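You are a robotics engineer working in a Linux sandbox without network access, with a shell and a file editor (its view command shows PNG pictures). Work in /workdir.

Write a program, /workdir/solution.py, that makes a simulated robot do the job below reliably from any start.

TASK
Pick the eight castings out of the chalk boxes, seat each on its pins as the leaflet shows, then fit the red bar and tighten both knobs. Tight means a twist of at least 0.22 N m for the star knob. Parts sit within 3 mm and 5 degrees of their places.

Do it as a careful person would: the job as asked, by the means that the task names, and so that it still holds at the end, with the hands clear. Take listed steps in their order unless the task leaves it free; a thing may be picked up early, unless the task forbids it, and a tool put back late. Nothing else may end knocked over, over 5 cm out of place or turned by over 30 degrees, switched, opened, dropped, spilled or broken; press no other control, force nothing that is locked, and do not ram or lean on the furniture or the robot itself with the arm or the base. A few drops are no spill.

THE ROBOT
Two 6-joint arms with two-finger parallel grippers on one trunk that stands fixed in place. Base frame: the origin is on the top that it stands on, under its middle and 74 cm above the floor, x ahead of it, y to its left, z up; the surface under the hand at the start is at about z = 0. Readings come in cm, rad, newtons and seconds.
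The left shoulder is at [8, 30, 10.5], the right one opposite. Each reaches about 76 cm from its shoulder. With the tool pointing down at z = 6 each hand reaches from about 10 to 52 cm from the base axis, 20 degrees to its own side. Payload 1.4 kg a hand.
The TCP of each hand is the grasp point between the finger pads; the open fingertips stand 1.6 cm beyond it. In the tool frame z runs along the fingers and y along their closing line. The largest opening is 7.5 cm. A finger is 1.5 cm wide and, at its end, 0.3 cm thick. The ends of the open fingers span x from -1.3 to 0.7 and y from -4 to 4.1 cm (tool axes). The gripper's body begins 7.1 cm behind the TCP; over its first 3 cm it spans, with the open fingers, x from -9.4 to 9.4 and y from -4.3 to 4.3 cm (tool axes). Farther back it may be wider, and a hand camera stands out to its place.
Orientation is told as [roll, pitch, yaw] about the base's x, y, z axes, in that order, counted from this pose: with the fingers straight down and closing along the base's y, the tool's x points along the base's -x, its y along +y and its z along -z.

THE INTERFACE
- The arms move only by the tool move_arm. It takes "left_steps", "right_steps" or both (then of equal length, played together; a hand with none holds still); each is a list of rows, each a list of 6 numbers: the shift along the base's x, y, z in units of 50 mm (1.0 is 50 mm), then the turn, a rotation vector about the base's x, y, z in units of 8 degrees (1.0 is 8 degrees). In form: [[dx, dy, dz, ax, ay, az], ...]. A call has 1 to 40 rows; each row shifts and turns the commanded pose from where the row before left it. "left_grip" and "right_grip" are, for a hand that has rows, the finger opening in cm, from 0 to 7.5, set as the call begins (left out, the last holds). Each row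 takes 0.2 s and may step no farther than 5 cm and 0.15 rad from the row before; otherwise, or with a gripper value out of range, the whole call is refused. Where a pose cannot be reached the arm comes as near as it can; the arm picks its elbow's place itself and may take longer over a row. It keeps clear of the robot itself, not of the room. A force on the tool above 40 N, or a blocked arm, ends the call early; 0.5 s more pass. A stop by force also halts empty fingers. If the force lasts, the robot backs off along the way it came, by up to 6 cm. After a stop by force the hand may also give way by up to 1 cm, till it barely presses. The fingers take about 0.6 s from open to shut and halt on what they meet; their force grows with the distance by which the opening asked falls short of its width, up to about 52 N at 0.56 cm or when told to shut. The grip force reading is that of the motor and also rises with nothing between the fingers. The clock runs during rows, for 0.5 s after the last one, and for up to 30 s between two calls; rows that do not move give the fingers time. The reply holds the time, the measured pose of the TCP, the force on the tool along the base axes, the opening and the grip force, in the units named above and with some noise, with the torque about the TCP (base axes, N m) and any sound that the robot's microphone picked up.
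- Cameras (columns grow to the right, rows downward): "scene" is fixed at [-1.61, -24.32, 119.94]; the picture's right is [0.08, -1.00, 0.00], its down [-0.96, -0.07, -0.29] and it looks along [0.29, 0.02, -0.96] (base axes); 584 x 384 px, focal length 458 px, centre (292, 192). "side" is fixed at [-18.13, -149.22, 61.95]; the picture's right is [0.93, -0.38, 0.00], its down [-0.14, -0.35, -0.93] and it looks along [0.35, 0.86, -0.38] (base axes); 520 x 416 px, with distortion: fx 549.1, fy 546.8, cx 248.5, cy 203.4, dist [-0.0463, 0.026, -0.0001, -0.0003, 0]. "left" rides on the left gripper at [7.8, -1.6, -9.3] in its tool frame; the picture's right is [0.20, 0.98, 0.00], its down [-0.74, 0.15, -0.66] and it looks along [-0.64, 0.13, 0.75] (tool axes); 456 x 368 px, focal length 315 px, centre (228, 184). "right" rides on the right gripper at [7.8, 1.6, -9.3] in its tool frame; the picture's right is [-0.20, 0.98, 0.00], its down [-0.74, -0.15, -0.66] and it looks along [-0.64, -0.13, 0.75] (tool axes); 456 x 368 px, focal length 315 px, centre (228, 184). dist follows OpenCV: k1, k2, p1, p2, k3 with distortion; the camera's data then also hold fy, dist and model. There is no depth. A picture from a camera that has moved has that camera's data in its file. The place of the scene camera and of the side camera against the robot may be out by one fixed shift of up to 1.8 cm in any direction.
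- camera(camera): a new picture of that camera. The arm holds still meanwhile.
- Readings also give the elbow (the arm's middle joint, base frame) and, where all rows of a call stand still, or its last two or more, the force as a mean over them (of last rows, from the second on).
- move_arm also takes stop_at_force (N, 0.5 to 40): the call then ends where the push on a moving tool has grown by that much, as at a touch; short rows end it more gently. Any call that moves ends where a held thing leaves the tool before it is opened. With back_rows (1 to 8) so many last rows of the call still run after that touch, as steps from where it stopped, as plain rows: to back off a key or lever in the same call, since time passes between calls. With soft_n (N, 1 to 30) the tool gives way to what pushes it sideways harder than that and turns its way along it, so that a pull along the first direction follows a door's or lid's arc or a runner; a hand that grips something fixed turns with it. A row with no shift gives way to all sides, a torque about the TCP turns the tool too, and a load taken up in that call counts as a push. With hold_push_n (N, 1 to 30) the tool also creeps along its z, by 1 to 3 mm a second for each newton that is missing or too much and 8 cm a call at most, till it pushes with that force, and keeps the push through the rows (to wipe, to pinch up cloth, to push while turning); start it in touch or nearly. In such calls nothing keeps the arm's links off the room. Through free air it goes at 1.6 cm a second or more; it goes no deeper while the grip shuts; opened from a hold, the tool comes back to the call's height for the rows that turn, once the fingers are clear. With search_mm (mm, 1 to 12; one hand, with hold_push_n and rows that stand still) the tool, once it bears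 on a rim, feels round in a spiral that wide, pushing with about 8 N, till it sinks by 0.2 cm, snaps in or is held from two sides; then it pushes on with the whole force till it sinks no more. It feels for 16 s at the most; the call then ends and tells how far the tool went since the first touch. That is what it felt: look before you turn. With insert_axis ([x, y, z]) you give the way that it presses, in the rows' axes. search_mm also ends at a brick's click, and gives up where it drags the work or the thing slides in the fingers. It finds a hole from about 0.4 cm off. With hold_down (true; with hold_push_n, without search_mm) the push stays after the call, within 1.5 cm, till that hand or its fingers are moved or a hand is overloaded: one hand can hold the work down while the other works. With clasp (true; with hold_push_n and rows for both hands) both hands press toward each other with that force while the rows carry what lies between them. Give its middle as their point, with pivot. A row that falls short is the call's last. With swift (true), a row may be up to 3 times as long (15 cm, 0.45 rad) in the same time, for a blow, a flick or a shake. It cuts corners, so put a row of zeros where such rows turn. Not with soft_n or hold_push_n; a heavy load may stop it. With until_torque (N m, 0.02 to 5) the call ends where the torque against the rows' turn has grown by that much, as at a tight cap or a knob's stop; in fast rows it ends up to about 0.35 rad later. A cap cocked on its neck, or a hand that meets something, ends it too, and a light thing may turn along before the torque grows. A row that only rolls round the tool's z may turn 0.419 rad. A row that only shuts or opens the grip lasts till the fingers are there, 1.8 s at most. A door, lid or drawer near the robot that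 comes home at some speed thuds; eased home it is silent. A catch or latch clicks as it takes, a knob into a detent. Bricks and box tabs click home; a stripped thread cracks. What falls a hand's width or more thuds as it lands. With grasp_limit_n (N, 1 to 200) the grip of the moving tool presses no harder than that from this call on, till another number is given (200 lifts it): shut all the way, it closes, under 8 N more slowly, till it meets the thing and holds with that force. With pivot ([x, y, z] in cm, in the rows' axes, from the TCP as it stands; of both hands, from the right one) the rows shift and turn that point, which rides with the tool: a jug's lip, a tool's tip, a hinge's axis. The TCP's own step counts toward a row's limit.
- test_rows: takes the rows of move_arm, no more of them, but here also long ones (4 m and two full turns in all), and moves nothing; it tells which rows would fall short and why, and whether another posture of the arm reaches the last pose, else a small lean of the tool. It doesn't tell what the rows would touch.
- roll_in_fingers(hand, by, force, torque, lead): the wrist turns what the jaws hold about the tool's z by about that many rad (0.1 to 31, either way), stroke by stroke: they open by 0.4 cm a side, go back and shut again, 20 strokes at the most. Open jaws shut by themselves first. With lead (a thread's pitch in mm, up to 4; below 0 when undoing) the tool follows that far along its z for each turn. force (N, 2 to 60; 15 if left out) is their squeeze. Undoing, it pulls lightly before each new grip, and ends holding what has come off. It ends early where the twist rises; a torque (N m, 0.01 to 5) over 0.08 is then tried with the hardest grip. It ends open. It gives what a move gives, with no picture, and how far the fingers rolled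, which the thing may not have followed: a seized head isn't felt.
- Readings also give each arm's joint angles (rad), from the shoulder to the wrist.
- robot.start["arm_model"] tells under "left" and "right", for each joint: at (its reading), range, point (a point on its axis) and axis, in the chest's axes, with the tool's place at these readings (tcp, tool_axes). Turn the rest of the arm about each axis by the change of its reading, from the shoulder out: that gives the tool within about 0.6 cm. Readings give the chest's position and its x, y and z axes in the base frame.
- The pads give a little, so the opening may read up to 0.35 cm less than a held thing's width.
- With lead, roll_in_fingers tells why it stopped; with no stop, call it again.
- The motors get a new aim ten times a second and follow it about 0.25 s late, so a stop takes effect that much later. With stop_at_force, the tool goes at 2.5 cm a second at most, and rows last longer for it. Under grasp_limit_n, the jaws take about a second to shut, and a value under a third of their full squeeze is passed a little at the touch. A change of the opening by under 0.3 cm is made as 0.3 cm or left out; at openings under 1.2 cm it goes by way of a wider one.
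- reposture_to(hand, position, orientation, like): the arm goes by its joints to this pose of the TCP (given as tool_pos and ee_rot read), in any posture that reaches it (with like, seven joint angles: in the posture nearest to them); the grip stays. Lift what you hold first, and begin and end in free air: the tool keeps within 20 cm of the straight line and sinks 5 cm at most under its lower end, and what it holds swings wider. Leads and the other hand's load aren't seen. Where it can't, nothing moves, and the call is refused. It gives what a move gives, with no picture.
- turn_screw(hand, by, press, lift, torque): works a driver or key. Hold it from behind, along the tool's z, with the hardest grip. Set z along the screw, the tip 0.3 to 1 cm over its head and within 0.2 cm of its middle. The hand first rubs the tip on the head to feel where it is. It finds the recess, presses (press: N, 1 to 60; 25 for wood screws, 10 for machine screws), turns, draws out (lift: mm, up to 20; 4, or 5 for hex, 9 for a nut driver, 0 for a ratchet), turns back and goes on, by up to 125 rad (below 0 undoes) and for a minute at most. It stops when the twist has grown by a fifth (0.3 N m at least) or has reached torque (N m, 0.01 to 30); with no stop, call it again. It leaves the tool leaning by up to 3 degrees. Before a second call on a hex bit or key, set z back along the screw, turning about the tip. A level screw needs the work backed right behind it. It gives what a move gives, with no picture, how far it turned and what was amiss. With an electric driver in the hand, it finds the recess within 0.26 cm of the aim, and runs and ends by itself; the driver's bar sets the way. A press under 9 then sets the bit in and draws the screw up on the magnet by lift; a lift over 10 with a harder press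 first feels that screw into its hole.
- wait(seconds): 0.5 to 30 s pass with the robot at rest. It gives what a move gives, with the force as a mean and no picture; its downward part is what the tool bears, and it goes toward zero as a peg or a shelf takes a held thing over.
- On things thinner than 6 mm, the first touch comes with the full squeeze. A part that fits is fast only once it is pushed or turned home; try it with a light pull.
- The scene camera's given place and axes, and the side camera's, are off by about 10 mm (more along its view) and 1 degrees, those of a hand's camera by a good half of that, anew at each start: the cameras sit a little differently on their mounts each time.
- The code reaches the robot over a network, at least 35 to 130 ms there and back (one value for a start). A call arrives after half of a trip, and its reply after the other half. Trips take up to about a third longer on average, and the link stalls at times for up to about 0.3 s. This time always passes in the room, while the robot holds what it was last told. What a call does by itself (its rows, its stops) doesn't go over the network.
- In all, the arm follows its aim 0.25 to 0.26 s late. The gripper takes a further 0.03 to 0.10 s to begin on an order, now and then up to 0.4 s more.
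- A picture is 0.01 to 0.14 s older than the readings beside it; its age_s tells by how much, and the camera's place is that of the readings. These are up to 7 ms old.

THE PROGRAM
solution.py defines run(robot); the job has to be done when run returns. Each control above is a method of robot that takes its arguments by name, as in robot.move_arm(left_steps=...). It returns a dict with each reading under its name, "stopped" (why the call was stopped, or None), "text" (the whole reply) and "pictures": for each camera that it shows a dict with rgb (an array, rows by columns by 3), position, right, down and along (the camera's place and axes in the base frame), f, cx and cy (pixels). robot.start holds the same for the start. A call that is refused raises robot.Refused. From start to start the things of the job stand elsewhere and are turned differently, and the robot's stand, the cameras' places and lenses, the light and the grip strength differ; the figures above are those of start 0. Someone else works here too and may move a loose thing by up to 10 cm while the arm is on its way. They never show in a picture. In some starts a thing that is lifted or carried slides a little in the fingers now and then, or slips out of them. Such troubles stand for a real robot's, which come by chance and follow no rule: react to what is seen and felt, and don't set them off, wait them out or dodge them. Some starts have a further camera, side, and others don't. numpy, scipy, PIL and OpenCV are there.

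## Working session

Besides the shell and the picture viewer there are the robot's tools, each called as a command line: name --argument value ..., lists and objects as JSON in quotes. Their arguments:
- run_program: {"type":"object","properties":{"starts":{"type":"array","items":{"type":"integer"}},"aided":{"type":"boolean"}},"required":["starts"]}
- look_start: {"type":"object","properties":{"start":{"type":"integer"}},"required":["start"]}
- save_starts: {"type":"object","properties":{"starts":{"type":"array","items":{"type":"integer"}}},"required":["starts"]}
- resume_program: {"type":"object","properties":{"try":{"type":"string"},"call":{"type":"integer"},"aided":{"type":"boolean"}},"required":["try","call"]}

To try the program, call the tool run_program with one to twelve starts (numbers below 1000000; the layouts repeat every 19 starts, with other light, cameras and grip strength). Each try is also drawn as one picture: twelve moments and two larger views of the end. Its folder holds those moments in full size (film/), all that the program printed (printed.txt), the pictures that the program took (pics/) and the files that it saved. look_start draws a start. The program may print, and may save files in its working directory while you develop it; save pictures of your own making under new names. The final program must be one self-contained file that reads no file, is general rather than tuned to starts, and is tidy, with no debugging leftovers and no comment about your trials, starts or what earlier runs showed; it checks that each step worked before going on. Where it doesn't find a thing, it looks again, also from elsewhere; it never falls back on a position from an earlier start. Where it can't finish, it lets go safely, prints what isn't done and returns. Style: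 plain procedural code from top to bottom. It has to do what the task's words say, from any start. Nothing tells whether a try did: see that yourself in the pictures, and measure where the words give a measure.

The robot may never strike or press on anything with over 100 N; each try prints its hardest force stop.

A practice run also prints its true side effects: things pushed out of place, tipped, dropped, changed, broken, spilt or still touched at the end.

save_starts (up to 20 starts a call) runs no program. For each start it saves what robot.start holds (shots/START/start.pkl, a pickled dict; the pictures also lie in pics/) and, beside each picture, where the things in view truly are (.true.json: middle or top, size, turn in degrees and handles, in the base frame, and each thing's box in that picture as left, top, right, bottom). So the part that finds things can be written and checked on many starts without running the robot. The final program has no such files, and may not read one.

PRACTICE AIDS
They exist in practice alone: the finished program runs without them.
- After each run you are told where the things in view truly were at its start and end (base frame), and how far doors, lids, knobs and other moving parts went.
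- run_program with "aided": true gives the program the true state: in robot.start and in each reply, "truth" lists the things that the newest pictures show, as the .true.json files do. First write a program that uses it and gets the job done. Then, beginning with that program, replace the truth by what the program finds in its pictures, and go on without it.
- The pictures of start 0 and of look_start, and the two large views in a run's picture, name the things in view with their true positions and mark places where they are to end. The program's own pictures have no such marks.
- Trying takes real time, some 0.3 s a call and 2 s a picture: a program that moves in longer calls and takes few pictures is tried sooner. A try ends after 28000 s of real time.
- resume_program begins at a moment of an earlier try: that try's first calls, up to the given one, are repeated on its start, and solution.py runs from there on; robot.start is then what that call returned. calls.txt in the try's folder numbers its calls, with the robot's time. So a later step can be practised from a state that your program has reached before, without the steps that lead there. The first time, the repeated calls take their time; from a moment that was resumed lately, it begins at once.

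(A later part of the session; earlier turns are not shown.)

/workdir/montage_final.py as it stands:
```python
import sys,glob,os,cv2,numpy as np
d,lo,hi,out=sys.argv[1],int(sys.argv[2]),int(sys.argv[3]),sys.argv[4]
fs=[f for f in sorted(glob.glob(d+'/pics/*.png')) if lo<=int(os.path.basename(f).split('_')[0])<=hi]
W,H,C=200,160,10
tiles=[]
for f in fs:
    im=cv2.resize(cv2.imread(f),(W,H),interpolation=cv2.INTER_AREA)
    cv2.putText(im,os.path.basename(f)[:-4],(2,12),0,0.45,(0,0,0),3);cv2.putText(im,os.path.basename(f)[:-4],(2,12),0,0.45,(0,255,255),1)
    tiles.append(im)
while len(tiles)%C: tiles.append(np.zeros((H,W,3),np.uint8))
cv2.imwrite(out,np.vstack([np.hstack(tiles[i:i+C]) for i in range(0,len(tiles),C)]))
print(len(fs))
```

View /tmp/m314.png

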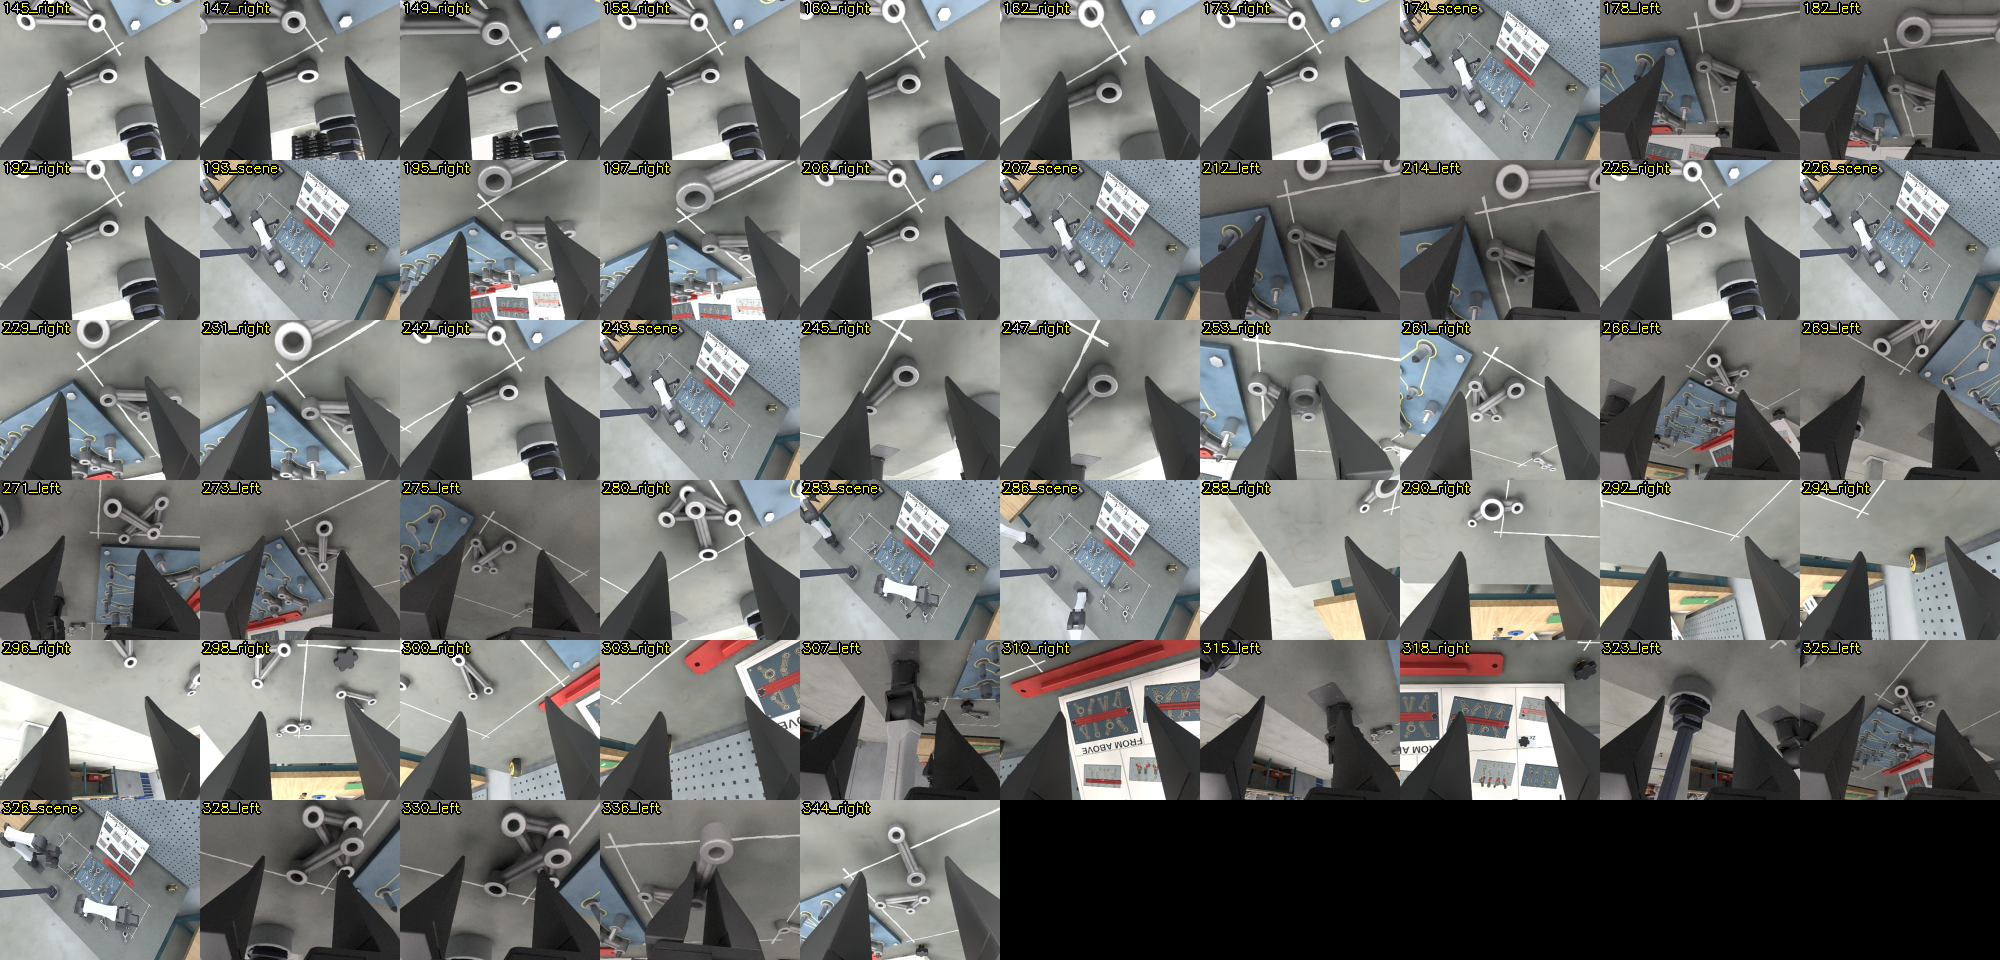

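```bash
cd /workdir && sed -n '128,200p' runs/037_start314/calls.txt | awk '{printf "%s:%s:%s  ", $1,$2,substr($4,1,4)} END{print ""}'; sed -n '230,250p' runs/037_start314/calls.txt | awk '{printf "%s:%s:%s  ", $1,$2,substr($4,1,4)} END{print ""}'; grep -n "^def pick" -A58 solution.py | cut -c1-125; python3 - <<'E'
import cv2,numpy as np
d='/workdir/runs/037_start314/pics/'
n=['135_right','149_right','162_right','182_left','197_right','214_left','231_right','247_right','253_right','261_right','280_right','336_left']
import os
t=[]
for x in n:
    im=cv2.imread(d+x+'.png')
    if im is None: im=np.zeros((368,456,3),np.uint8)
    cv2.putText(im,x,(3,16),0,.6,(0,255,255),2);t.append(im)
cv2.imwrite('/tmp/m314b.png',np.vstack([np.hstack(t[i:i+4]) for i in (0,4,8)]))
E
```

```text
128:268.2:move  129:269.2:move  130:271.6:move  131:272.9:move  132:275.1:move  133:275.2:came  134:278.2:move  135:278.3:came  136:280.2:move  137:280.3:came  138:281.4:move  139:283.1:move  140:284.6:move  141:285.9:move  142:287.1:move  143:288.3:move  144:290.7:move  145:291.9:move  146:294.1:move  147:294.2:came  148:294.9:came  149:304.0:move  150:304.8:move  151:310.3:move  152:310.4:came  153:312.5:move  154:313.9:move  155:314.0:came  156:315.0:move  157:316.8:move  158:317.8:move  159:318.8:move  160:321.2:move  161:326.8:move  162:335.4:move  163:336.2:move  164:336.3:came  165:337.0:came  166:344.1:move  167:344.1:came  168:346.0:move  169:346.1:came  170:347.2:move  171:349.0:move  172:350.0:move  173:351.0:move  174:353.4:move  175:354.5:move  176:361.2:move  177:361.3:came  178:362.0:came  179:363.5:move  180:372.1:move  181:372.9:move  182:378.3:move  183:378.4:came  184:380.3:move  185:380.4:came  186:381.6:move  187:383.4:move  188:384.4:move  189:385.4:move  190:387.8:move  191:393.4:move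  192:402.0:move  193:402.8:move  194:402.9:came  195:403.5:came  196:412.8:move  197:414.8:move  198:414.9:came  199:416.8:move  200:416.9:came  
230:475.0:move  231:483.7:move  232:484.8:move  233:484.9:came  234:489.8:move  235:489.9:came  236:493.1:move  237:493.1:came  238:496.3:move  239:496.4:came  240:499.7:move  241:499.8:came  242:512.5:move  243:521.1:move  244:523.7:move  245:523.8:came  246:532.9:move  247:533.7:move  248:533.7:came  249:539.7:move  250:543.7:move  
1731:def pick(job, arm, name, grip, spare):
1732-    """Takes a thing that has just been seen on the table and lifts it, aiming by sight on the way down."""
1733-    model = job["models"][name]
1734-    on_thing, width = model["grips"][grip], model["widths"][grip]
1735-    if model["kind"] == "knob" or spare < SPARE:
1736-        set_fingers(job, arm, min(OPEN, width + spare))
1737-    else:
1738-        open_hand(job, arm)
1739-    draw_maps(job)
1740-    over = room_above(job, job["places"][name] @ on_thing, arm["gap"], model["hull"][:, 2].max() + 0.5)
1741-    if not travel(job, arm, backed(job["places"][name] @ on_thing, over + 2.0)):
1742-        return False
1743-    for search in (1.5, 0.6):
1744-        pic = look(job, arm)
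1745-        fit = match_near(pic, model, job["places"][name], search, 6 * DEG, ON_TABLE)
1746-        if not convincing(fit, 0.65):
1747-            slide(job, arm, backed(pic["tool"], 2.0), 2.0)
1748-            return False
1749-        note_sighting(job, pic, name, fit)
1750-        if search > 1:
1751-            steer(job, arm, backed(job["places"][name] @ on_thing, over), width, 0.25)
1752-    if arm["gap"] > width + spare + 0.3:
1753-        set_fingers(job, arm, width + spare)
1754-    if take(job, arm, name, on_thing, width, over):
1755-        slide(job, arm, backed(tool_of(job, arm), 4.0), 1.0)
1756-    return arm["thing"] is not None
1757-
1758-
1759-def steer(job, arm, goal, width, tolerance):
1760-    """Brings the fingertips, this far apart, to where the goal puts them. False if they stay far off."""
1761-    tips = np.array([(0, way * width / 2, TIP) for way in (-1, 1)])
1762-    if slide(job, arm, goal, 0.8):
1763-        settle(job, arm, goal, tips, tolerance, 2)
1764-    return miss_of(job, arm, goal, tips) < 0.7
1765-
1766-
1767-def take(job, arm, name, on_thing, width, over):
1768-    """Goes down from this far over a thing and shuts the fingers on it. The arm notes its pose in the tool's frame."""
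1769-    if not steer(job, arm, job["places"][name] @ on_thing, width, 0.18):
1770-        slide(job, arm, backed(tool_of(job, arm), over + 1.0), 0.8)
1771-        return False
1772-    held, opening = inv(tool_of(job, arm)) @ job["places"][name], arm["gap"]
1773-    if job["models"][name]["kind"] == "knob":
1774-        # Jaws that snap shut on the edge of a round thing shoot it away.
1775-        set_fingers(job, arm, 0.0, GENTLE)
1776-    set_fingers(job, arm, 0.0)
1777-    if abs(arm["gap"] - width) > 0.8:
1778-        let_go(job, arm, opening)
1779-        return False
1780-    arm["thing"], arm["held"] = job["models"][name], shift(y=inv(on_thing)[1, 3] - held[1, 3]) @ held
1781-    forget(job, name)
1782-    draw_maps(job)
1783-    return True
1784-
1785-
1786-def let_go(job, arm, opening):
1787-    """Opens the fingers and draws them straight back. A thing that they held is taken to stay where it is."""
1788-    tool = tool_of(job, arm)
1789-    if arm["thing"]:
```

View /tmp/m314b.png

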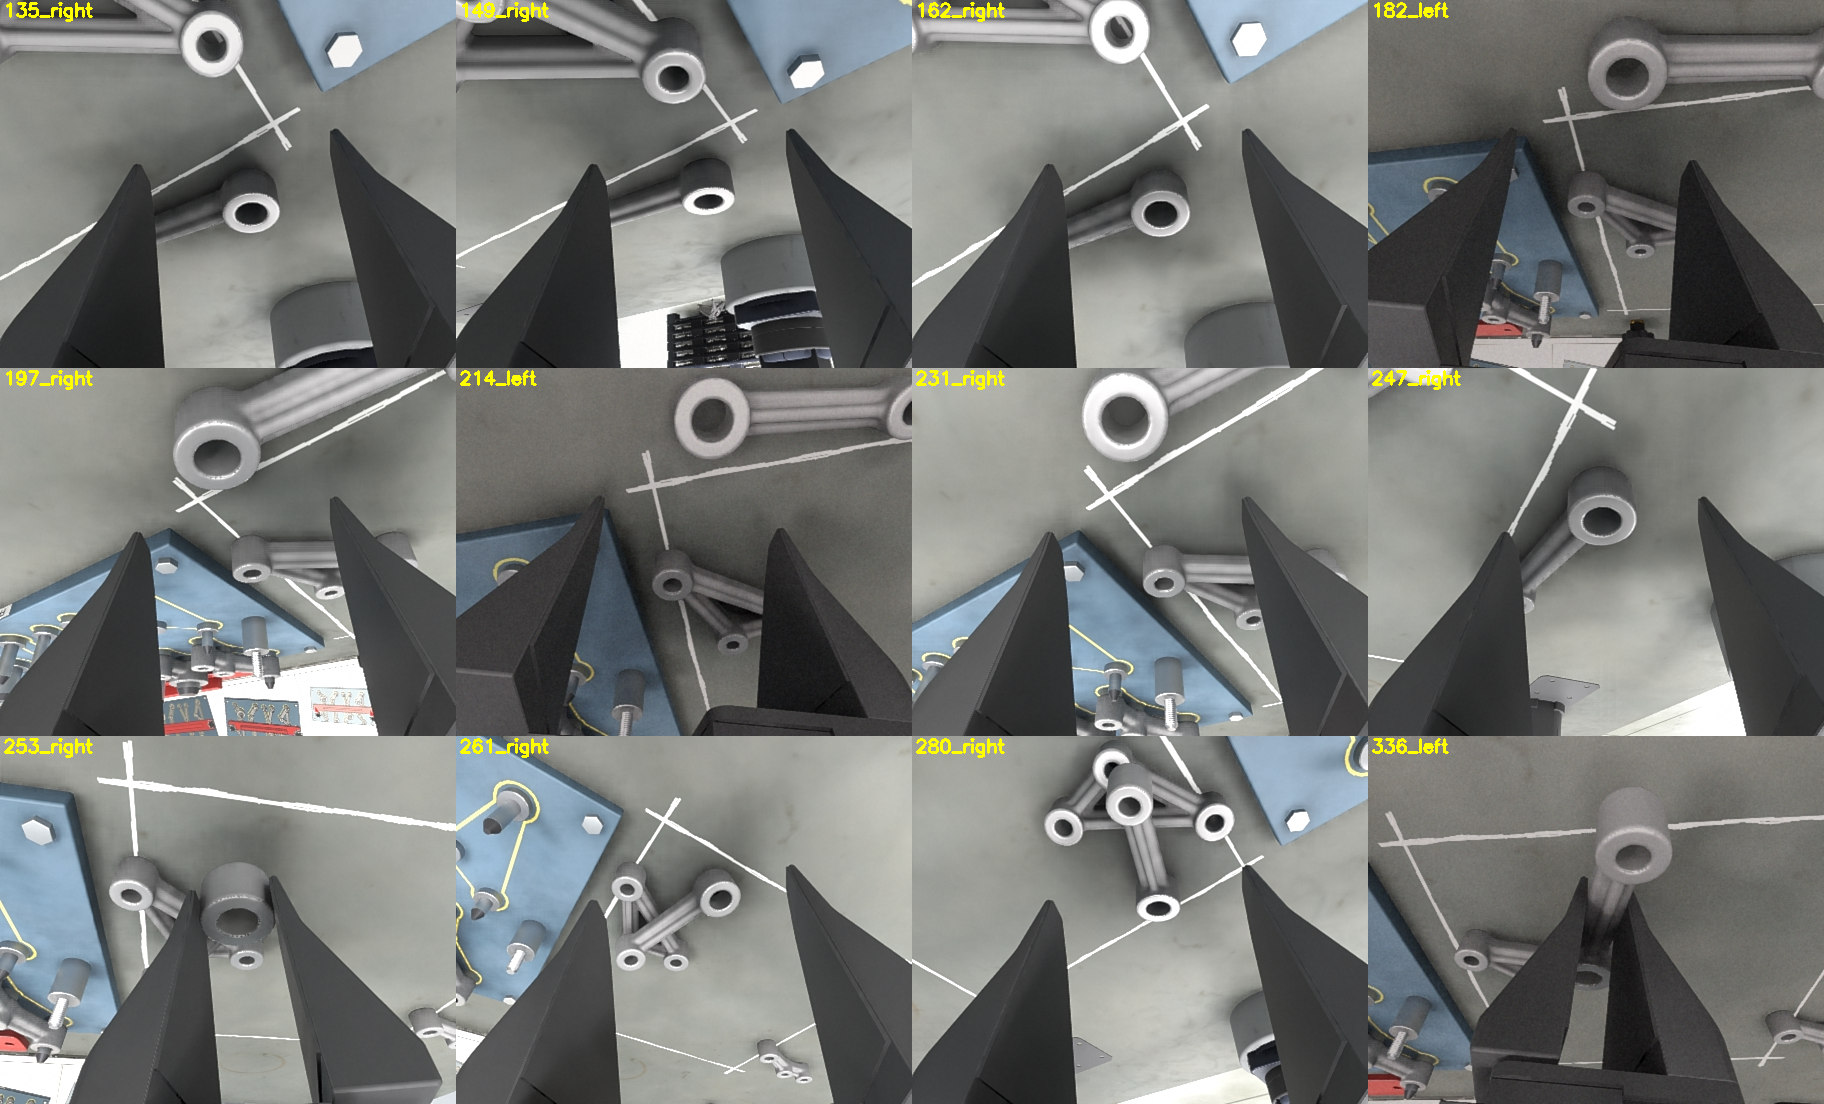

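View /tmp/m315.png

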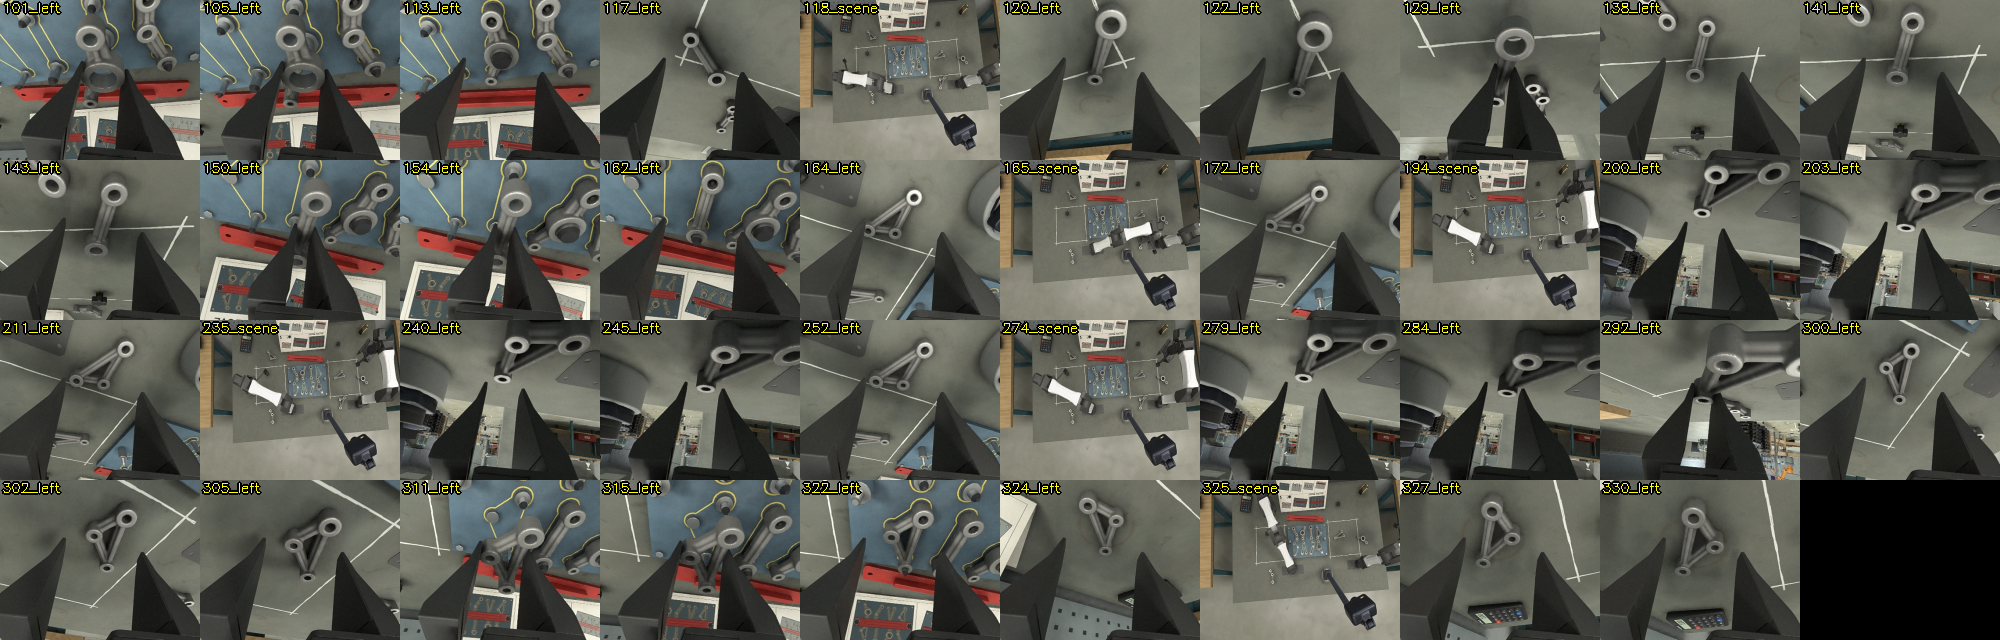

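```bash
cd /workdir && grep -n "^def casting_model" -A34 solution.py | cut -c1-125; grep -n "^def table_costs" -A22 solution.py | cut -c1-125; grep -n "^def note_setback" -A14 solution.py | cut -c1-125; grep -n "^def move_into_the_open" -A22 solution.py | cut -c1-125; sed -n 1,60p t7.py | cut -c1-160; cat build.sh
```

```text
394:def casting_model(name):
395-    model = casting_shape(name)
396-    bosses, ring = model["bosses"], spokes(RING_POINTS)
397-    rims = [level_edges(np.r_[b[:2] + ring * (b[3] + RIM_IN), b[:2] + ring * (b[2] - RIM_OUT)],
398-                        CASTING_HEIGHT - RIM_Z, np.r_[ring, -ring]) for b in bosses]
399-    prisms = [prism([b[:3]], 0.0, CASTING_HEIGHT) for b in bosses]
400-    for i, j, half_i, half_j in model["webs"]:
401-        prisms += [prism([(*bosses[i, :2], half_i), (*bosses[j, :2], half_j)], 0.0, WEB_HEIGHT),
402-                   prism([(*bosses[i, :2], WEB_RIB[0]), (*bosses[j, :2], WEB_RIB[0])], WEB_HEIGHT, WEB_RIB[1])]
403-    table = grip_table(model["grips"], 0.35)
404-    if name == "wishbone":
405-        # Fingers that lean toward the wide end of the fork squeeze it out of the jaws.
406-        wedged = ~table["rough"] & (table["grips"][:, 0, 0] < 0)
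407-        table["costs"][wedged] += np.where(table["leans"][wedged] > 20 * DEG, np.inf, 0.5)
408-    lines = [(x, y, 0.7, yaw, width) for x, y, yaw, width, _ in model["grips"]]
409-    lines += [(x, y, 0.7, k * 15 * DEG, 2 * radius) for x, y, radius, _ in bosses for k in range(24)]
410-    return dict(model, kind="casting", channel="shade", rims=np.concatenate(rims), weight=0.15, turns=1, lines=lines,
411-                marks=at_height(bosses[model["pinned"], :2], 0.0), entry=PIN_TOP - PAD_TOP, **solid(prisms), **table)
412-
413-
414-def bar_model():
415-    corners = grid_of((1, 2), (1, 2))
416-    prisms = [prism(at_height(corners * np.subtract(BAR_HALF, 0.6), 0.6), 0.0, BAR_THICK),
417-              prism(at_height(corners * np.subtract(RIB_HALF, 0.1), 0.1), BAR_THICK, RIB_TOP, 0.3)]
418-    grips = [(0.0, 0.0, yaw, 2 * RIB_HALF[1], 0.0) for yaw in (0, np.pi)]
419-    lines = [(0, 0, z, yaw, 2 * half[1]) for z, half in ((1.8, RIB_HALF), (0.4, BAR_HALF)) for yaw in (0, np.pi)]
420-    return dict(name="red bar", kind="bar", channel="red", polarity=-1, weight=1.0, turns=2, lines=lines,
421-                nest=flat(0, 0, np.pi / 2, POST_TOP), marks=np.array([(-STUD_Y, 0, 0), (STUD_Y, 0, 0)]),
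422-                entry=STUD_TOP - POST_TOP, **solid(prisms), **grip_table(grips, BAR_THICK + 0.4))
423-
424-
425-def knob_model(name, way):
426-    star = [(0, 0, STAR_CORE)] + [(*LOBE_OUT * lobe, LOBE_RADIUS) for lobe in spokes(6)]
427-    prisms = [prism([circle], STAR_FOOT + 0.05, KNOB_HEIGHT - 0.05, 0.14) for circle in star]
428-    prisms.append(prism([(0, 0, KNOB_HUB)], 0.1, STAR_FOOT))
1489:def table_costs(job, side, model, place, spare=SPARE):
1490-    """For each grip, the cost of taking the thing from this place on the table or leaving it there."""
1491-    poses = place @ model["grips"]
1492-    crowded = clearance(job["wide map"], poses, grid_of((0.5, 1), (3.0, 1), (0, 1)) + [0, 0, TIP]) < 0
1493-    room = room_costs(job, poses, model["widths"] + spare, 0 if spare == SPARE else 8)
1494-    return reach_costs(job, side, poses, backed(poses, 4.0)) + room + crowded
1495-
1496-
1497-def nest_costs(job, side, model):
1498-    """For each grip, the least cost of fitting the thing, and by how much it is then turned in its nest."""
1499-    turns = np.arange(model["turns"]) * 2 * np.pi / model["turns"]
1500-    costs = []
1501-    for angle in turns:
1502-        poses = jig_of(job["belief"]) @ model["nest"] @ turn(z=angle) @ model["grips"]
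1503-        cost = reach_costs(job, side, poses, shift(z=model["entry"] + 1.5) @ poses)
1504-        cost += room_costs(job, poses, model["widths"] + 0.9)
1505-        if model["kind"] == "knob":
1506-            cost += np.where((model["leans"] == 0) & ~model["rough"], abs(joints_for(job, side, poses)[:, 5]), np.inf)
1507-        costs.append(2 * cost + model["costs"] + model["setbacks"][side] + 8 * model["rough"])
1508-    return np.min(costs, 0), turns[np.argmin(costs, 0)]
1509-
1510-
1511-def free_spots(job, model):
1578:def note_setback(job, name, plan):
1579-    """Makes a grip that didn't work, and those like it, dearer from now on; more so if the arm refused the pose."""
1580-    model = job["models"][name]
1581-    apart = norm(model["grips"] - model["grips"][plan["grip"]], axis=(1, 2))
1582-    cost, spread = (4.0, 0.6) if job["arms"][plan["side"]]["barred"] else (1.5, 0.4)
1583-    model["setbacks"][plan["side"]] += cost * np.exp(-(apart / spread) ** 2)
1584-
1585-
1586-# ---------------------------------------------------------------- finding a thing that has fallen
1587-
1588-def evidence(job, pic, name, target):
1589-    """Adds three maps to a hand's picture: edges, brass, and votes for this thing's colour.
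1590-
1591-    A vote is 1 where the colour shows, -1 where it doesn't, and 0 where something else may hide it.
1592-    """
2047:def move_into_the_open(job, name, tried):
2048-    """Takes a thing by the best grip not tried yet, from any side, and stands it on a free spot. False if none fits."""
2049-    note_bare_table(job, scene_picture(job))
2050-    plans = [plan for plan in (plan_righting(job, side, name, tried) for side in SIDES) if plan]
2051-    if plans:
2052-        plan = min(plans, key=lambda plan: plan["cost"])
2053-        tried.append(plan["grip"])
2054-        set_upright(job, name, plan)
2055-    return bool(plans)
2056-
2057-
2058-def recover(job, name, last, reach):
2059-    """Looks for a thing in any attitude within reach of where it last was, and rights it.
2060-
2061-    True once it lies upright on the table, or in its nest. One that seems to stand just where a
2062-    close look has missed it may be propped on something, so it is moved as well.
2063-    """
2064-    model, tried = job["models"][name], []
2065-    targets = [last[:2, 3] + offset for offset in ([(0, 0)] + list(reach * spokes(6)) * (reach > 0))]
2066-    for _ in range(14):
2067-        target = np.r_[targets[0], 2.5]
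2068-        job["places"][name] = job["places"].get(name, last)
2069-        draw_maps(job)
from sol import *
import pickle,glob
np.set_printoptions(precision=2,suppress=True,linewidth=200)
def getjob(path):
    import sol
    saved=pickle.load(open(path,'rb')); sol.new_arm=lambda start,side: saved['arms'][side]
    class R: start=None
    job=new_job(R); job.update(saved); draw_maps(job); return job
if __name__=='__main__':
    job=getjob('runs/007_start7/d/job_28.pkl'); name='far steering arm'; m=job['models'][name]
    draw_maps(job,name); print(job['places'][name])
    for s in SIDES:
        t=table_costs(job,s,m,job['places'][name]); f=nest_costs(job,s,m)[0]
        print(s,np.isfinite(t).sum(),np.isfinite(f).sum(),np.flatnonzero(np.isfinite(f)),np.flatnonzero(np.isfinite(t)))
    print(len(free_spots(job,m)))
    from vis import save
    save('a',(np.dstack([job['bare']*200,job['wide map'].clip(0,5)*50,job['bare']*200]))[::-1,::-1].astype(np.uint8))
#!/bin/bash
# ./build.sh [extra.py] : sol.py = the program; solution.py = program + tracing (+ experiment)
cd /workdir; cat src/*.py > sol.py; cat sol.py hooks.py $1 > solution.py; python -m pyflakes sol.py 2>/dev/null; python -c "import sol"
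```

```bash
cd /workdir && cat hooks.py | cut -c1-200 | head -120; python3 montage_final.py runs/037_start314 30 140 /tmp/m314c.png
```

```text
# development only: wraps the functions of sol.py with tracing
import pickle as _pk, time as _tm, os as _os, traceback as _tb
np.set_printoptions(precision=2,suppress=True,linewidth=200)
_S=dict(n=0,t=0.,pic=0,depth=0,calls=0,job=None)
_os.makedirs('d',exist_ok=True)
_out=open('log.txt','w')
def _p(*a): print('%4d %6.1f'%(_S['calls'],_S['t']),'  '*_S['depth']+' '.join(str(x) for x in a),flush=True,file=_out)
def _fmt(x):
    if isinstance(x,np.ndarray) and x.shape==(4,4): return '<%.2f %.2f %.2f yaw %.1f tilt %.1f>'%(*x[:3,3],yaw_of(x if x[2,2]>0 else x@DOWN)/DEG,tilt_of(x if x[2,2]>0 else x@DOWN)/DEG)
    if isinstance(x,dict):
        if 'robot' in x or 'shade' in x: return ''
        if 'command' in x: return x['side']
        if 'relief' in x: return x['name']
        return '{'+' '.join('%s=%s'%(k,_fmt(v)) for k,v in x.items() if k not in('covariance','good'))+'}'
    if isinstance(x,(float,np.floating)): return '%.2f'%x
    if isinstance(x,list): return ''
    if isinstance(x,tuple): return '('+' '.join(_fmt(v) for v in x)+')'
    if isinstance(x,np.ndarray): return str(x).replace('\n','') if x.size<12 else ''
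    return str(x)
def _trace(name,enter=True):
    f=globals().get(name)
    if f is None: return
    def g(*a,**k):
        if enter: _p(name,*[_fmt(x) for x in a]); _S['depth']+=1
        try: r=f(*a,**k)
        finally:
            if enter: _S['depth']-=1
        if r is not None or not enter: _p('=>' if enter else name,_fmt(r))
        return r
    globals()[name]=g
class _Robot:
    def __init__(s,r): s.r=r; s.start=r.start; s.Refused=r.Refused
    def __getattr__(s,n):
        f=getattr(s.r,n)
        def g(**k):
            r=f(**k); _S['calls']+=1
            if 'time_s' in r: _S['t']=r['time_s']
            if r.get('stopped'): _p('STOPPED',r['stopped'])
            if n not in('move_arm','camera'): _p(n)
            elif n=='move_arm':
                ex=[l for l in r['text'].split('\n') if l and not l.startswith(('left_','right_','time_s','chest','left joints','right joints','stops so far'))]
                if ex: _p('TEXT',' | '.join(ex)[:400])
            _S['last']=r
            if 'truth' in r and n=='camera': _S['truth']=r['truth']
            return r
        return g
_drive=drive
def drive(job,arm,path,rest=2,touching=False,**k):
    q0=arm['q'].copy(); r=_drive(job,arm,path,rest,touching,**k); s=arm['side']
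    e=tool_of(job,arm)[:3,3]-pose_at(job['belief'],s,path[-1])[:3,3]
    _p('drive',s[0],len(path),'err',e,'dq',np.degrees(arm['q']-path[-1]),'F',_S['last'][s+'_wrist_force'],'Mz',_S['last'][s+'_torque'][2],'gap',arm['gap'])
    _S.setdefault('moves',[]).append((s,q0,np.array(path),arm['q'].copy(),arm['command'].copy(),touching))
    return r
_look=look
def look(job,arm):
    p=_look(job,arm); _S['pic']+=1; p['n']=_S['pic']; _p('look #%d'%p['n'],_fmt(p['tool']))
    _pk.dump({k:v for k,v in p.items() if k not in('colour','shade','red','blue','hidden')}|dict(belief=job['belief'].copy(),mount=arm['mount'],places=dict(job['places']),call=_S['calls']),open('d/%03
    return p
_scene=scene_picture
def scene_picture(job):
    p=_scene(job); _S['pic']+=1; p['n']=_S['pic']; _p('scene #%d'%p['n'])
    _pk.dump({k:v for k,v in p.items() if k not in('colour','shade','red','blue')}|dict(belief=job['belief'].copy()),open('d/%03d.pkl'%p['n'],'wb'))
    return p
_mn=match_near
def match_near(pic,model,T,*a,**k):
    f=_mn(pic,model,T,*a,**k); d=untwist(inv(T)@f['pose'])
    if f['match']>.5 or a[0]!=.25:
        _p('match',_fmt(model),'%.2f seen %.2f'%(f['match'],f['seen']),'d',np.degrees(d[:3]),d[3:])
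    with open('d/fits.pkl','ab') as o: _pk.dump((pic.get('n'),model['name'],inv(pic['pose'])@T,inv(pic['pose'])@f['pose'],f['match']),o)
    return f
_learn=learn
def learn(job,pic,place,fit):
    d=untwist(inv(place(job['belief']))@fit['pose']); r=_learn(job,pic,place,fit)
    if place is jig_of: _p('jig n',fit['count'],'%.2f'%fit['match'],np.degrees(d[:3]),d[3:])
    return r
_sv=survey
def survey(job,pic):
    _sv(job,pic); _p('survey',{n:_fmt(T) for n,T in job['places'].items() if n not in job['sure']},'leaflet',_fmt(job['leaflet']))
_cal=calibrate
def calibrate(job,arm,n):
    r=_cal(job,arm,n); _p('calibrated',r,job['belief'][:4],np.degrees(job['belief'][ARM_AT[arm['side']]]),untwist(inv(arm['given_mount'])@arm['mount'])); return r
_pm=plan_move
def plan_move(job,name,*a,**k):
    r=_pm(job,name,*a,**k); m=job['models'][name]
    _p('plan',name,_fmt(job['places'][name]),_fmt(r),'' if r is None else 'lean %d cost %.1f'%(m['leans'][r['grip']]/DEG,m['costs'][r['grip']])); return r
_sf=set_fingers
def set_fingers(job,arm,opening,*a,**k):
    _sf(job,arm,opening,*a,**k); _p('fingers %.1f'%opening,'gap',arm['gap'],'force',_S['last'][arm['side']+'_grasp_force'])
_TN={'far steering arm':'left-hand steering arm','far hub carrier':'right-hand hub carrier','drop link':'drop link','far caliper bracket':'right-hand caliper bracket','near caliper bracket':'left-hand
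def _true(m): return ' '.join('%s y%d t%d'%(t['centre'],t['yaw'],t['tilt']) for t in _S.get('truth',[]) if t['name']==_TN[m['name']])
_ch=check_hold
def check_hold(job,arm,pic):
    h=arm['held']; r=_ch(job,arm,pic); d=untwist(arm['held']@inv(h)); _p('hold',r,np.degrees(d[:3]),d[3:],'TRUE',_true(arm['thing'])); return r
_ip=check_off
def check_off(job,arm,name):
    r=_ip(job,arm,name); _p('TRUE',_true(job['models'][name])); return r
_lc=locate
def locate(job,model,pics,target):
    r=_lc(job,model,pics,target); _p('pics',pics[0].get('n'),'found',borne_out(job,model,pics,r),apply(r,(model['relief'].max(0)+model['relief'].min(0))/2),int(tilt_of(r)/DEG),'TRUE',_true(model))
    with open('d/located.pkl','ab') as o: _pk.dump(dict(name=model['name'],pics=[p.get('n') for p in pics],T=r,target=target,places=dict(job['places']),done=set(job['done']),belief=job['belief'].copy(
    return r
def _checkpoint(name):
    f=globals().get(name)
    if f is None: return
    def g(job,*a,**k):
        _pk.dump({x:v for x,v in job.items() if x not in('robot','models','outlines','jig','body','close map','wide map')},open('d/job_%d.pkl'%_S['calls'],'wb'))
        _p('CHECKPOINT',name,*[_fmt(x) for x in a]); return f(job,*a,**k)
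    globals()[name]=g
for _n in ('find','pick','seat','set_down','line_up','recognise','lower','start_thread','draw_tight','check_bar_end','view_bar_end','check_off','tighten','note_setback','take','let_go','recover','set_
for _n in ('load_casting','install'): _checkpoint(_n)
def resumed(robot,path):
    job=new_job.__wrapped__(robot,path) if hasattr(new_job,'__wrapped__') else None
    return job
def load_job(robot,path):
    saved=_pk.load(open(path,'rb')); global new_arm
    keep=new_arm; new_arm=lambda start,side: saved['arms'][side]
    job=new_job(robot); new_arm=keep; job.update(saved); [(a.setdefault('in_step',True),a.setdefault('barred',False)) for a in job['arms'].values()]; draw_maps(job); _S['calls']=int(path.split('_')[-1
_run=run
def run(robot):
    t=_tm.time()
25
```

View /tmp/m314c.png

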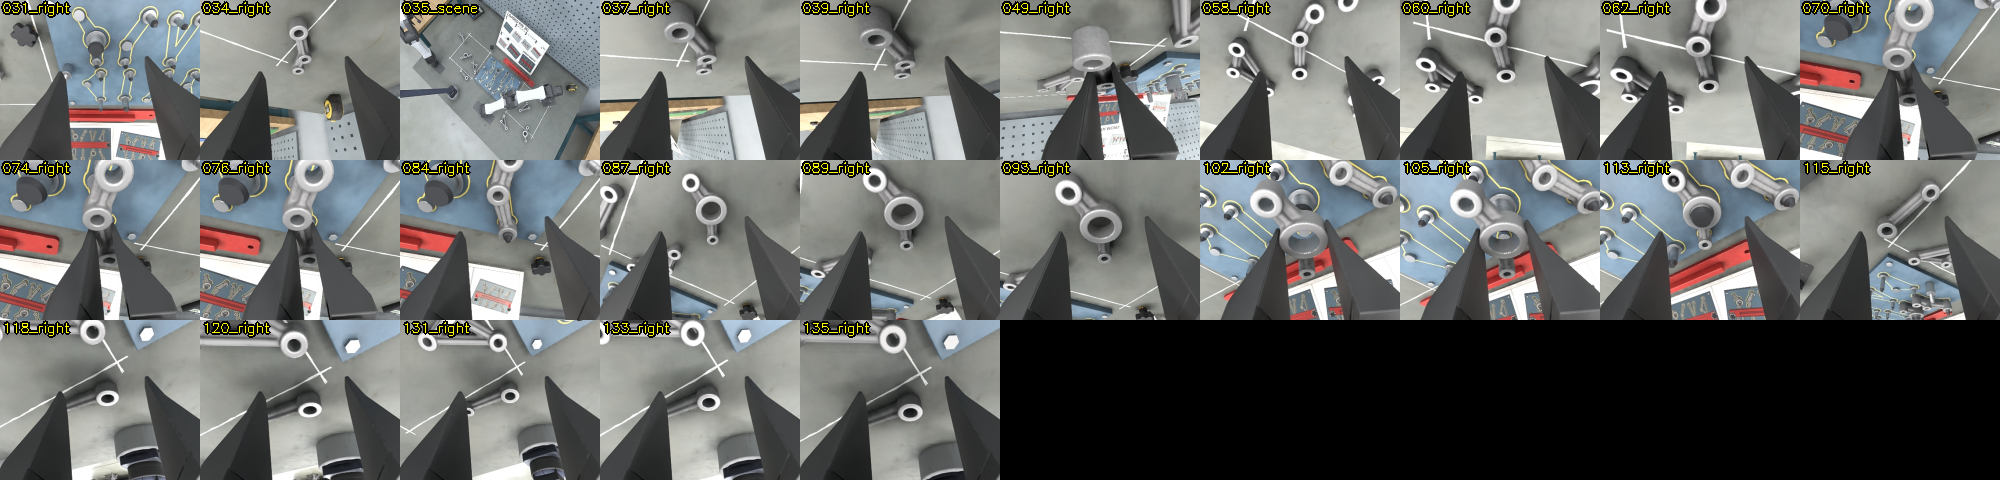

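```bash
cd /workdir && for f in survey recognise convincing match_near note_sighting forget view_place; do awk -v f="^def $f\\\\(" '$0~f{p=1;print NR": "$0;next} p&&/^def |^# ---/{exit} p{print}' solution.py; done | cut -c1-125; grep -n "dead ends\|rims\"" solution.py
```

```text
1375: def survey(job, pic):
    """Gives rough places to the things that no hand camera has confirmed, from a scene picture."""
    if job["leaflet"] is not None:
        hide(pic, np.eye(4), leaflet_face(job["leaflet"], 0.0))
    note_bare_table(job, pic)
    hide(pic, jig_of(job["belief"]), at_height(grid_of((1, 2), (1, 2)) * np.subtract(PLATE_HALF, 1.5), 0.0))
    wanted = [name for name in job["models"] if name not in job["sure"]]
    spots = spot_castings(pic, [job["models"][name] for name in wanted if name in NESTS], *TABLE, 0.2)
    if "red bar" in wanted:
        score, T = spot_rectangle(pic, "red", BAR_HALF, 1.0)
        spots.append((score, "red bar", T))
    for score, T in spot_knobs(pic, *TABLE, 0.2):
        left = T[1, 3] > job["belief"][JIG_AT][1]
        spots += [(0.4 + 0.3 * score - 0.02 * (left != (name == "left knob")), name, T)
                  for name in wanted if job["models"][name]["kind"] == "knob"]
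    for name in wanted:
        forget(job, name)
    for score, name, T in sorted(spots, key=lambda entry: -entry[0]):
        if (score > 0.45 and name not in job["places"] and beside_jig(job, T)
                and not any(overlap(job, name, T, other, U) for other, U in job["places"].items())
                and not any(other == name and norm(T[:2, 3] - U[:2, 3]) < 3 for other, U in job["dead ends"])):
            job["places"][name] = T
    draw_maps(job)


1340: def recognise(job, pic, name, middle, half):
    """Looks for a thing around this point in a hand's picture. Other castings are noted too.

    Where only a part of it shows, that is noted as a glimpse.
    """
    model, corner, size, cell = job["models"][name], middle[:2] - half, (2 * half, 2 * half), half / 100
    if model["kind"] == "casting":
        spots = spot_castings(pic, [job["models"][n] for n in loose_names(job, "casting")], corner, size, cell)
        distinct = []
        for score, other, T in spots:
            if score > 0.25 and not any(n == other and norm(U - T) < 1 for n, U in distinct):
                distinct.append((other, T))
        fits = [(other, match_near(pic, job["models"][other], T, 0.25, 0, ON_TABLE)) for other, T in distinct[:16]]
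    elif model["kind"] == "knob":
        spots = spot_knobs(pic, corner, size, cell)
        fits = [(name, match_near(pic, model, T, 1.44, 30 * DEG, ON_TABLE)) for _, T in spots]
    else:
        T = spot_rectangle(pic, "red", BAR_HALF, 1.0)[1]
        fits = [(name, match_near(pic, model, T, 3.0, 4 * DEG, ON_TABLE))]
    taken, parts = {}, []
    for other, fit in sorted(fits, key=lambda entry: -entry[1]["match"]):
        T, bosses = fit["pose"], fit["good"].reshape(-1, 2 * RING_POINTS).mean(1) if other in NESTS else [1.0]
        if not (convincing(fit) and beside_jig(job, T) and abs(T[2, 3]) < 1.0):
            continue
        if fit["seen"] <= 0.55 or min(bosses) <= 0.5:
            parts += [T] * (other == name)
        elif other not in taken and not any(overlap(job, other, T, n, U["pose"]) for n, U in taken.items()):
            taken[other] = fit
            claim(job, other, levelled(T, 0.0))
    job["glimpses"] = [T for T in parts if not any(overlap(job, name, T, n, job["places"][n]) for n in job["sure"])]
    if name in taken:
        note_sighting(job, pic, name, taken[name])
    return name in taken


1292: def convincing(fit, share=0.75):
    return fit["match"] > share and fit["seen"] > 0.3


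1277: def match_near(pic, model, T, search, swing, spread):
    """Fits a model near the pose T: within search cm along its own level, and within the angle swing."""
    step = max(0.12, search / 12)
    shifts = grid_of((search, step), (search, step), (0.7 * (search > 1), 0.7))
    angle = step / norm(model["hull"][:, :2], axis=1).max()
    poses = [T @ turn(z=k * angle) for k in range(-int(swing / angle), int(swing / angle) + 1, 2)] + [T]
    tried = [best_shift(pic, model["channel"], edges_of(model, pic, pose)[::2], pose, shifts) for pose in poses]
    pose = max(tried, key=lambda entry: entry[1])[0]
    for reaches in ((6, 4), (2.5, 1.5)):
        prior = T @ levelled(inv(T) @ pose, 0.0)
        fit = fit_edges(pic, model["channel"], edges_of(model, pic, pose), prior, spread, pose, reaches)
        pose = fit["pose"]
    return fit


1321: def note_sighting(job, pic, name, fit):
    """Takes a fit of a thing that lies flat on the table as its place, and learns from it."""
    job["belief"][LOOSE_AT] = *fit["pose"][:2, 3], yaw_of(fit["pose"])
    job["doubt"][LOOSE_AT, :] = job["doubt"][:, LOOSE_AT] = 0
    job["doubt"][LOOSE_AT, LOOSE_AT] = np.diag(DOUBT[LOOSE_AT] ** 2)
    claim(job, name, levelled(learn(job, pic, loose_of, fit)))


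1315: def forget(job, name):
    job["places"].pop(name, None)
    job["sure"].discard(name)
    job["fallen"].discard(name)


1400: def view_place(job, name, target, wide, wish=None):
    """Looks at a point of the table with the hand that sees it best, and tells if the thing is there."""
    draw_maps(job)
    options = []
    for side in SIDES:
        wished = wish is not None and wish[0] == side
        yaw = wish[1] if wished else np.arctan2(target[1] - BASE[side][1], target[0] - BASE[side][0])
        cost, pose = view_from(job, side, target, yaw, (30, 33, 36, 40) if wide else (20, 23, 26, 30, 36), 3.0)
        options.append((cost - 6 * wished, side, pose))
    cost, side, pose = min(options, key=lambda option: option[0])
    if not np.isfinite(cost):
        return False
    arm = job["arms"][side]
    open_hand(job, arm)
    return travel(job, arm, pose) and recognise(job, look(job, arm), name, target, 17 if wide else 12)


487:    if "rims" in model:
488:        return model["rims"]
1395:                and not any(other == name and norm(T[:2, 3] - U[:2, 3]) < 3 for other, U in job["dead ends"])):
1419:    job["dead ends"] = []
1435:                job["dead ends"].append((name, place))
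2209:            "places": {}, "sure": set(), "done": set(), "fallen": set(), "stuck": set(), "dead ends": [],
```

```bash
cd /workdir && grep -n "^def " solution.py | sed -n 30,135p | cut -c1-110; ls src; sed -n 1440,1462p solution.py
```

```text
367:def prism(circles, foot, top, step=0.2):
378:def solid(prisms):
394:def casting_model(name):
414:def bar_model():
425:def knob_model(name, way):
438:def grip_table(grips, floor, beyond=0.0):
455:def cover(pic, model, T):
466:def silhouette(model, pic, T):
485:def edges_of(model, pic, T):
494:def outline_distance(model, xy):
505:def jig_map():
513:def jig_model():
528:def body_model():
534:def finger_edges(gap):
545:def finger_mask(pic, tool, gap):
560:def yellow_lines(pic):
577:def off_outline(outlines, xy):
582:def fit_jig(pic, outlines, prior, spread):
605:def search_jig(pic, outlines, guesses):
621:def top_view(pic, channel, corner, size, cell, z):
629:def peaks(image, floor, apart, most):
635:def ring_response(view, visible, radius, bore, cell):
648:def casting_template(model, blur):
667:def likeness(pic, template, poses):
680:def spot_castings(pic, models, corner, size, cell):
713:def spot_rectangle(pic, channel, half, z):
730:def spot_knobs(pic, corner, size, cell):
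757:def spot_leaflet(pic, jig):
776:def read_pose(reply, side):
782:def new_arm(start, side):
790:def joint_errors(errors, q):
799:def pose_at(belief, side, q):
804:def tool_of(job, arm):
808:def joints_for(job, side, T):
815:def body_gap(side, q):
828:def leeway(job, side, poses):
838:def other_arm(job, arm):
842:def thing_of(job, arm):
846:def send(job, arm, rows, **options):
866:def get_in_step(job, arm):
877:def row_between(side, start, goal):
882:def accepts(job, arm, rows):
890:def reaches(job, arm, poses):
897:def rows_for(arm, commands):
908:def sag(arm, path):
916:def drive(job, arm, path, rest=2, touching=False, **options):
941:def slide(job, arm, goal, pace=1.0, **options):
950:def miss_of(job, arm, goal, points):
955:def settle(job, arm, goal, points, tolerance, tries=4):
961:def set_fingers(job, arm, opening, force=FIRM):
965:def open_hand(job, arm):
970:def joint_path(start, goal, pace, lift=0.0, joint=0, lag=0.0):
988:def work_free(job, arm, points):
1002:def swing_to(job, arm, q):
1029:def park(job, arm, posture):
1035:def travel(job, arm, goal):
1045:def hand_points(gap):
1056:def map_cells(xy):
1060:def heights_over(heights, poses, points):
1067:def clearance(heights, poses, points):
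1071:def free_air(job, poses, points):
1078:def raise_map(heights, points):
1083:def disc(x, y, radius, z):
1088:def leaflet_face(ends, beyond):
1096:def draw_maps(job, without=None, standing=None, trim=1.0):
1121:def jig_of(belief):
1125:def loose_of(belief):
1129:def aim_camera(job, pic):
1137:def look(job, arm):
1146:def learn(job, pic, place, fit):
1171:def see_jig(job, pic):
1180:def hide(pic, T, points):
1186:def view_poses(target, yaws, leans, distances):
1194:def view_from(job, side, target, yaw, distances, yaw_cost):
1209:def fit_mount(arm, pics):
1220:def calibrate(job, arm, views):
1245:def scene_picture(job):
1265:def note_bare_table(job, pic):
1277:def match_near(pic, model, T, search, swing, spread):
1292:def convincing(fit, share=0.75):
1296:def overlap(job, name, T, other, U):
1305:def claim(job, name, T):
1315:def forget(job, name):
1321:def note_sighting(job, pic, name, fit):
1329:def loose_names(job, kind):
1333:def beside_jig(job, T):
1340:def recognise(job, pic, name, middle, half):
1375:def survey(job, pic):
1400:def view_place(job, name, target, wide, wish=None):
1417:def find(job, name):
1450:def backed(poses, rise):
1457:def reach_costs(job, side, poses, above):
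1465:def room_costs(job, poses, gaps, grazes=0):
1482:def room_above(job, pose, gap, top):
1489:def table_costs(job, side, model, place, spare=SPARE):
1497:def nest_costs(job, side, model):
1511:def free_spots(job, model):
1521:def refusal_costs(job, arm, model, place, costs):
1536:def plan_move(job, name, spare=SPARE, ferry=True, ask=False):
1552:def plan_ferry(job, model, place, take, fit):
1578:def note_setback(job, name, plan):
1588:def evidence(job, pic, name, target):
1627:def agreement(job, model, pics, T):
1640:def stir(model, step, twirl=(0, 0, 0)):
1646:def climb(model, score, poses, sizes, width):
1656:def best_of(score, poses, count):
00_head.py
10_geom.py
20_edges.py
30_models.py
40_find.py
50_arm.py
60_see.py
65_things.py
70_plan.py
75_fallen.py
80_handle.py
82_right.py
85_knob.py
90_run.py
        job["glimpses"] = []
        if beside_jig(job, shift(x, y)) and view_place(job, name, np.array([x, y, 1.5]), True):
            return True
        if any(view_place(job, name, np.r_[T[:2, 3], 1.5], False) for T in job["glimpses"][:1]):
            return True
    return False


# ---------------------------------------------------------------- planning

def backed(poses, rise):
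    """Tool poses drawn back along the fingers till they are this much higher."""
    result = np.array(poses)
    result[..., :3, 3] += poses[..., :3, 2] * rise / np.minimum(poses[..., 2:3, 2], -0.6)
    return result


def reach_costs(job, side, poses, above):
    """Rules out the poses beyond the arm's limits, and makes those near them dear."""
    room = np.minimum(leeway(job, side, poses), leeway(job, side, above))
    stretch = norm(poses[..., :2, 3] - BASE[side], axis=-1)
    costs = np.interp(room, [-0.035, 0, 0.04, 0.15], [10, 2.5, 0.7, 0]) + (stretch / 50) ** 2
    return np.where(room > -0.035, costs, np.inf)
```

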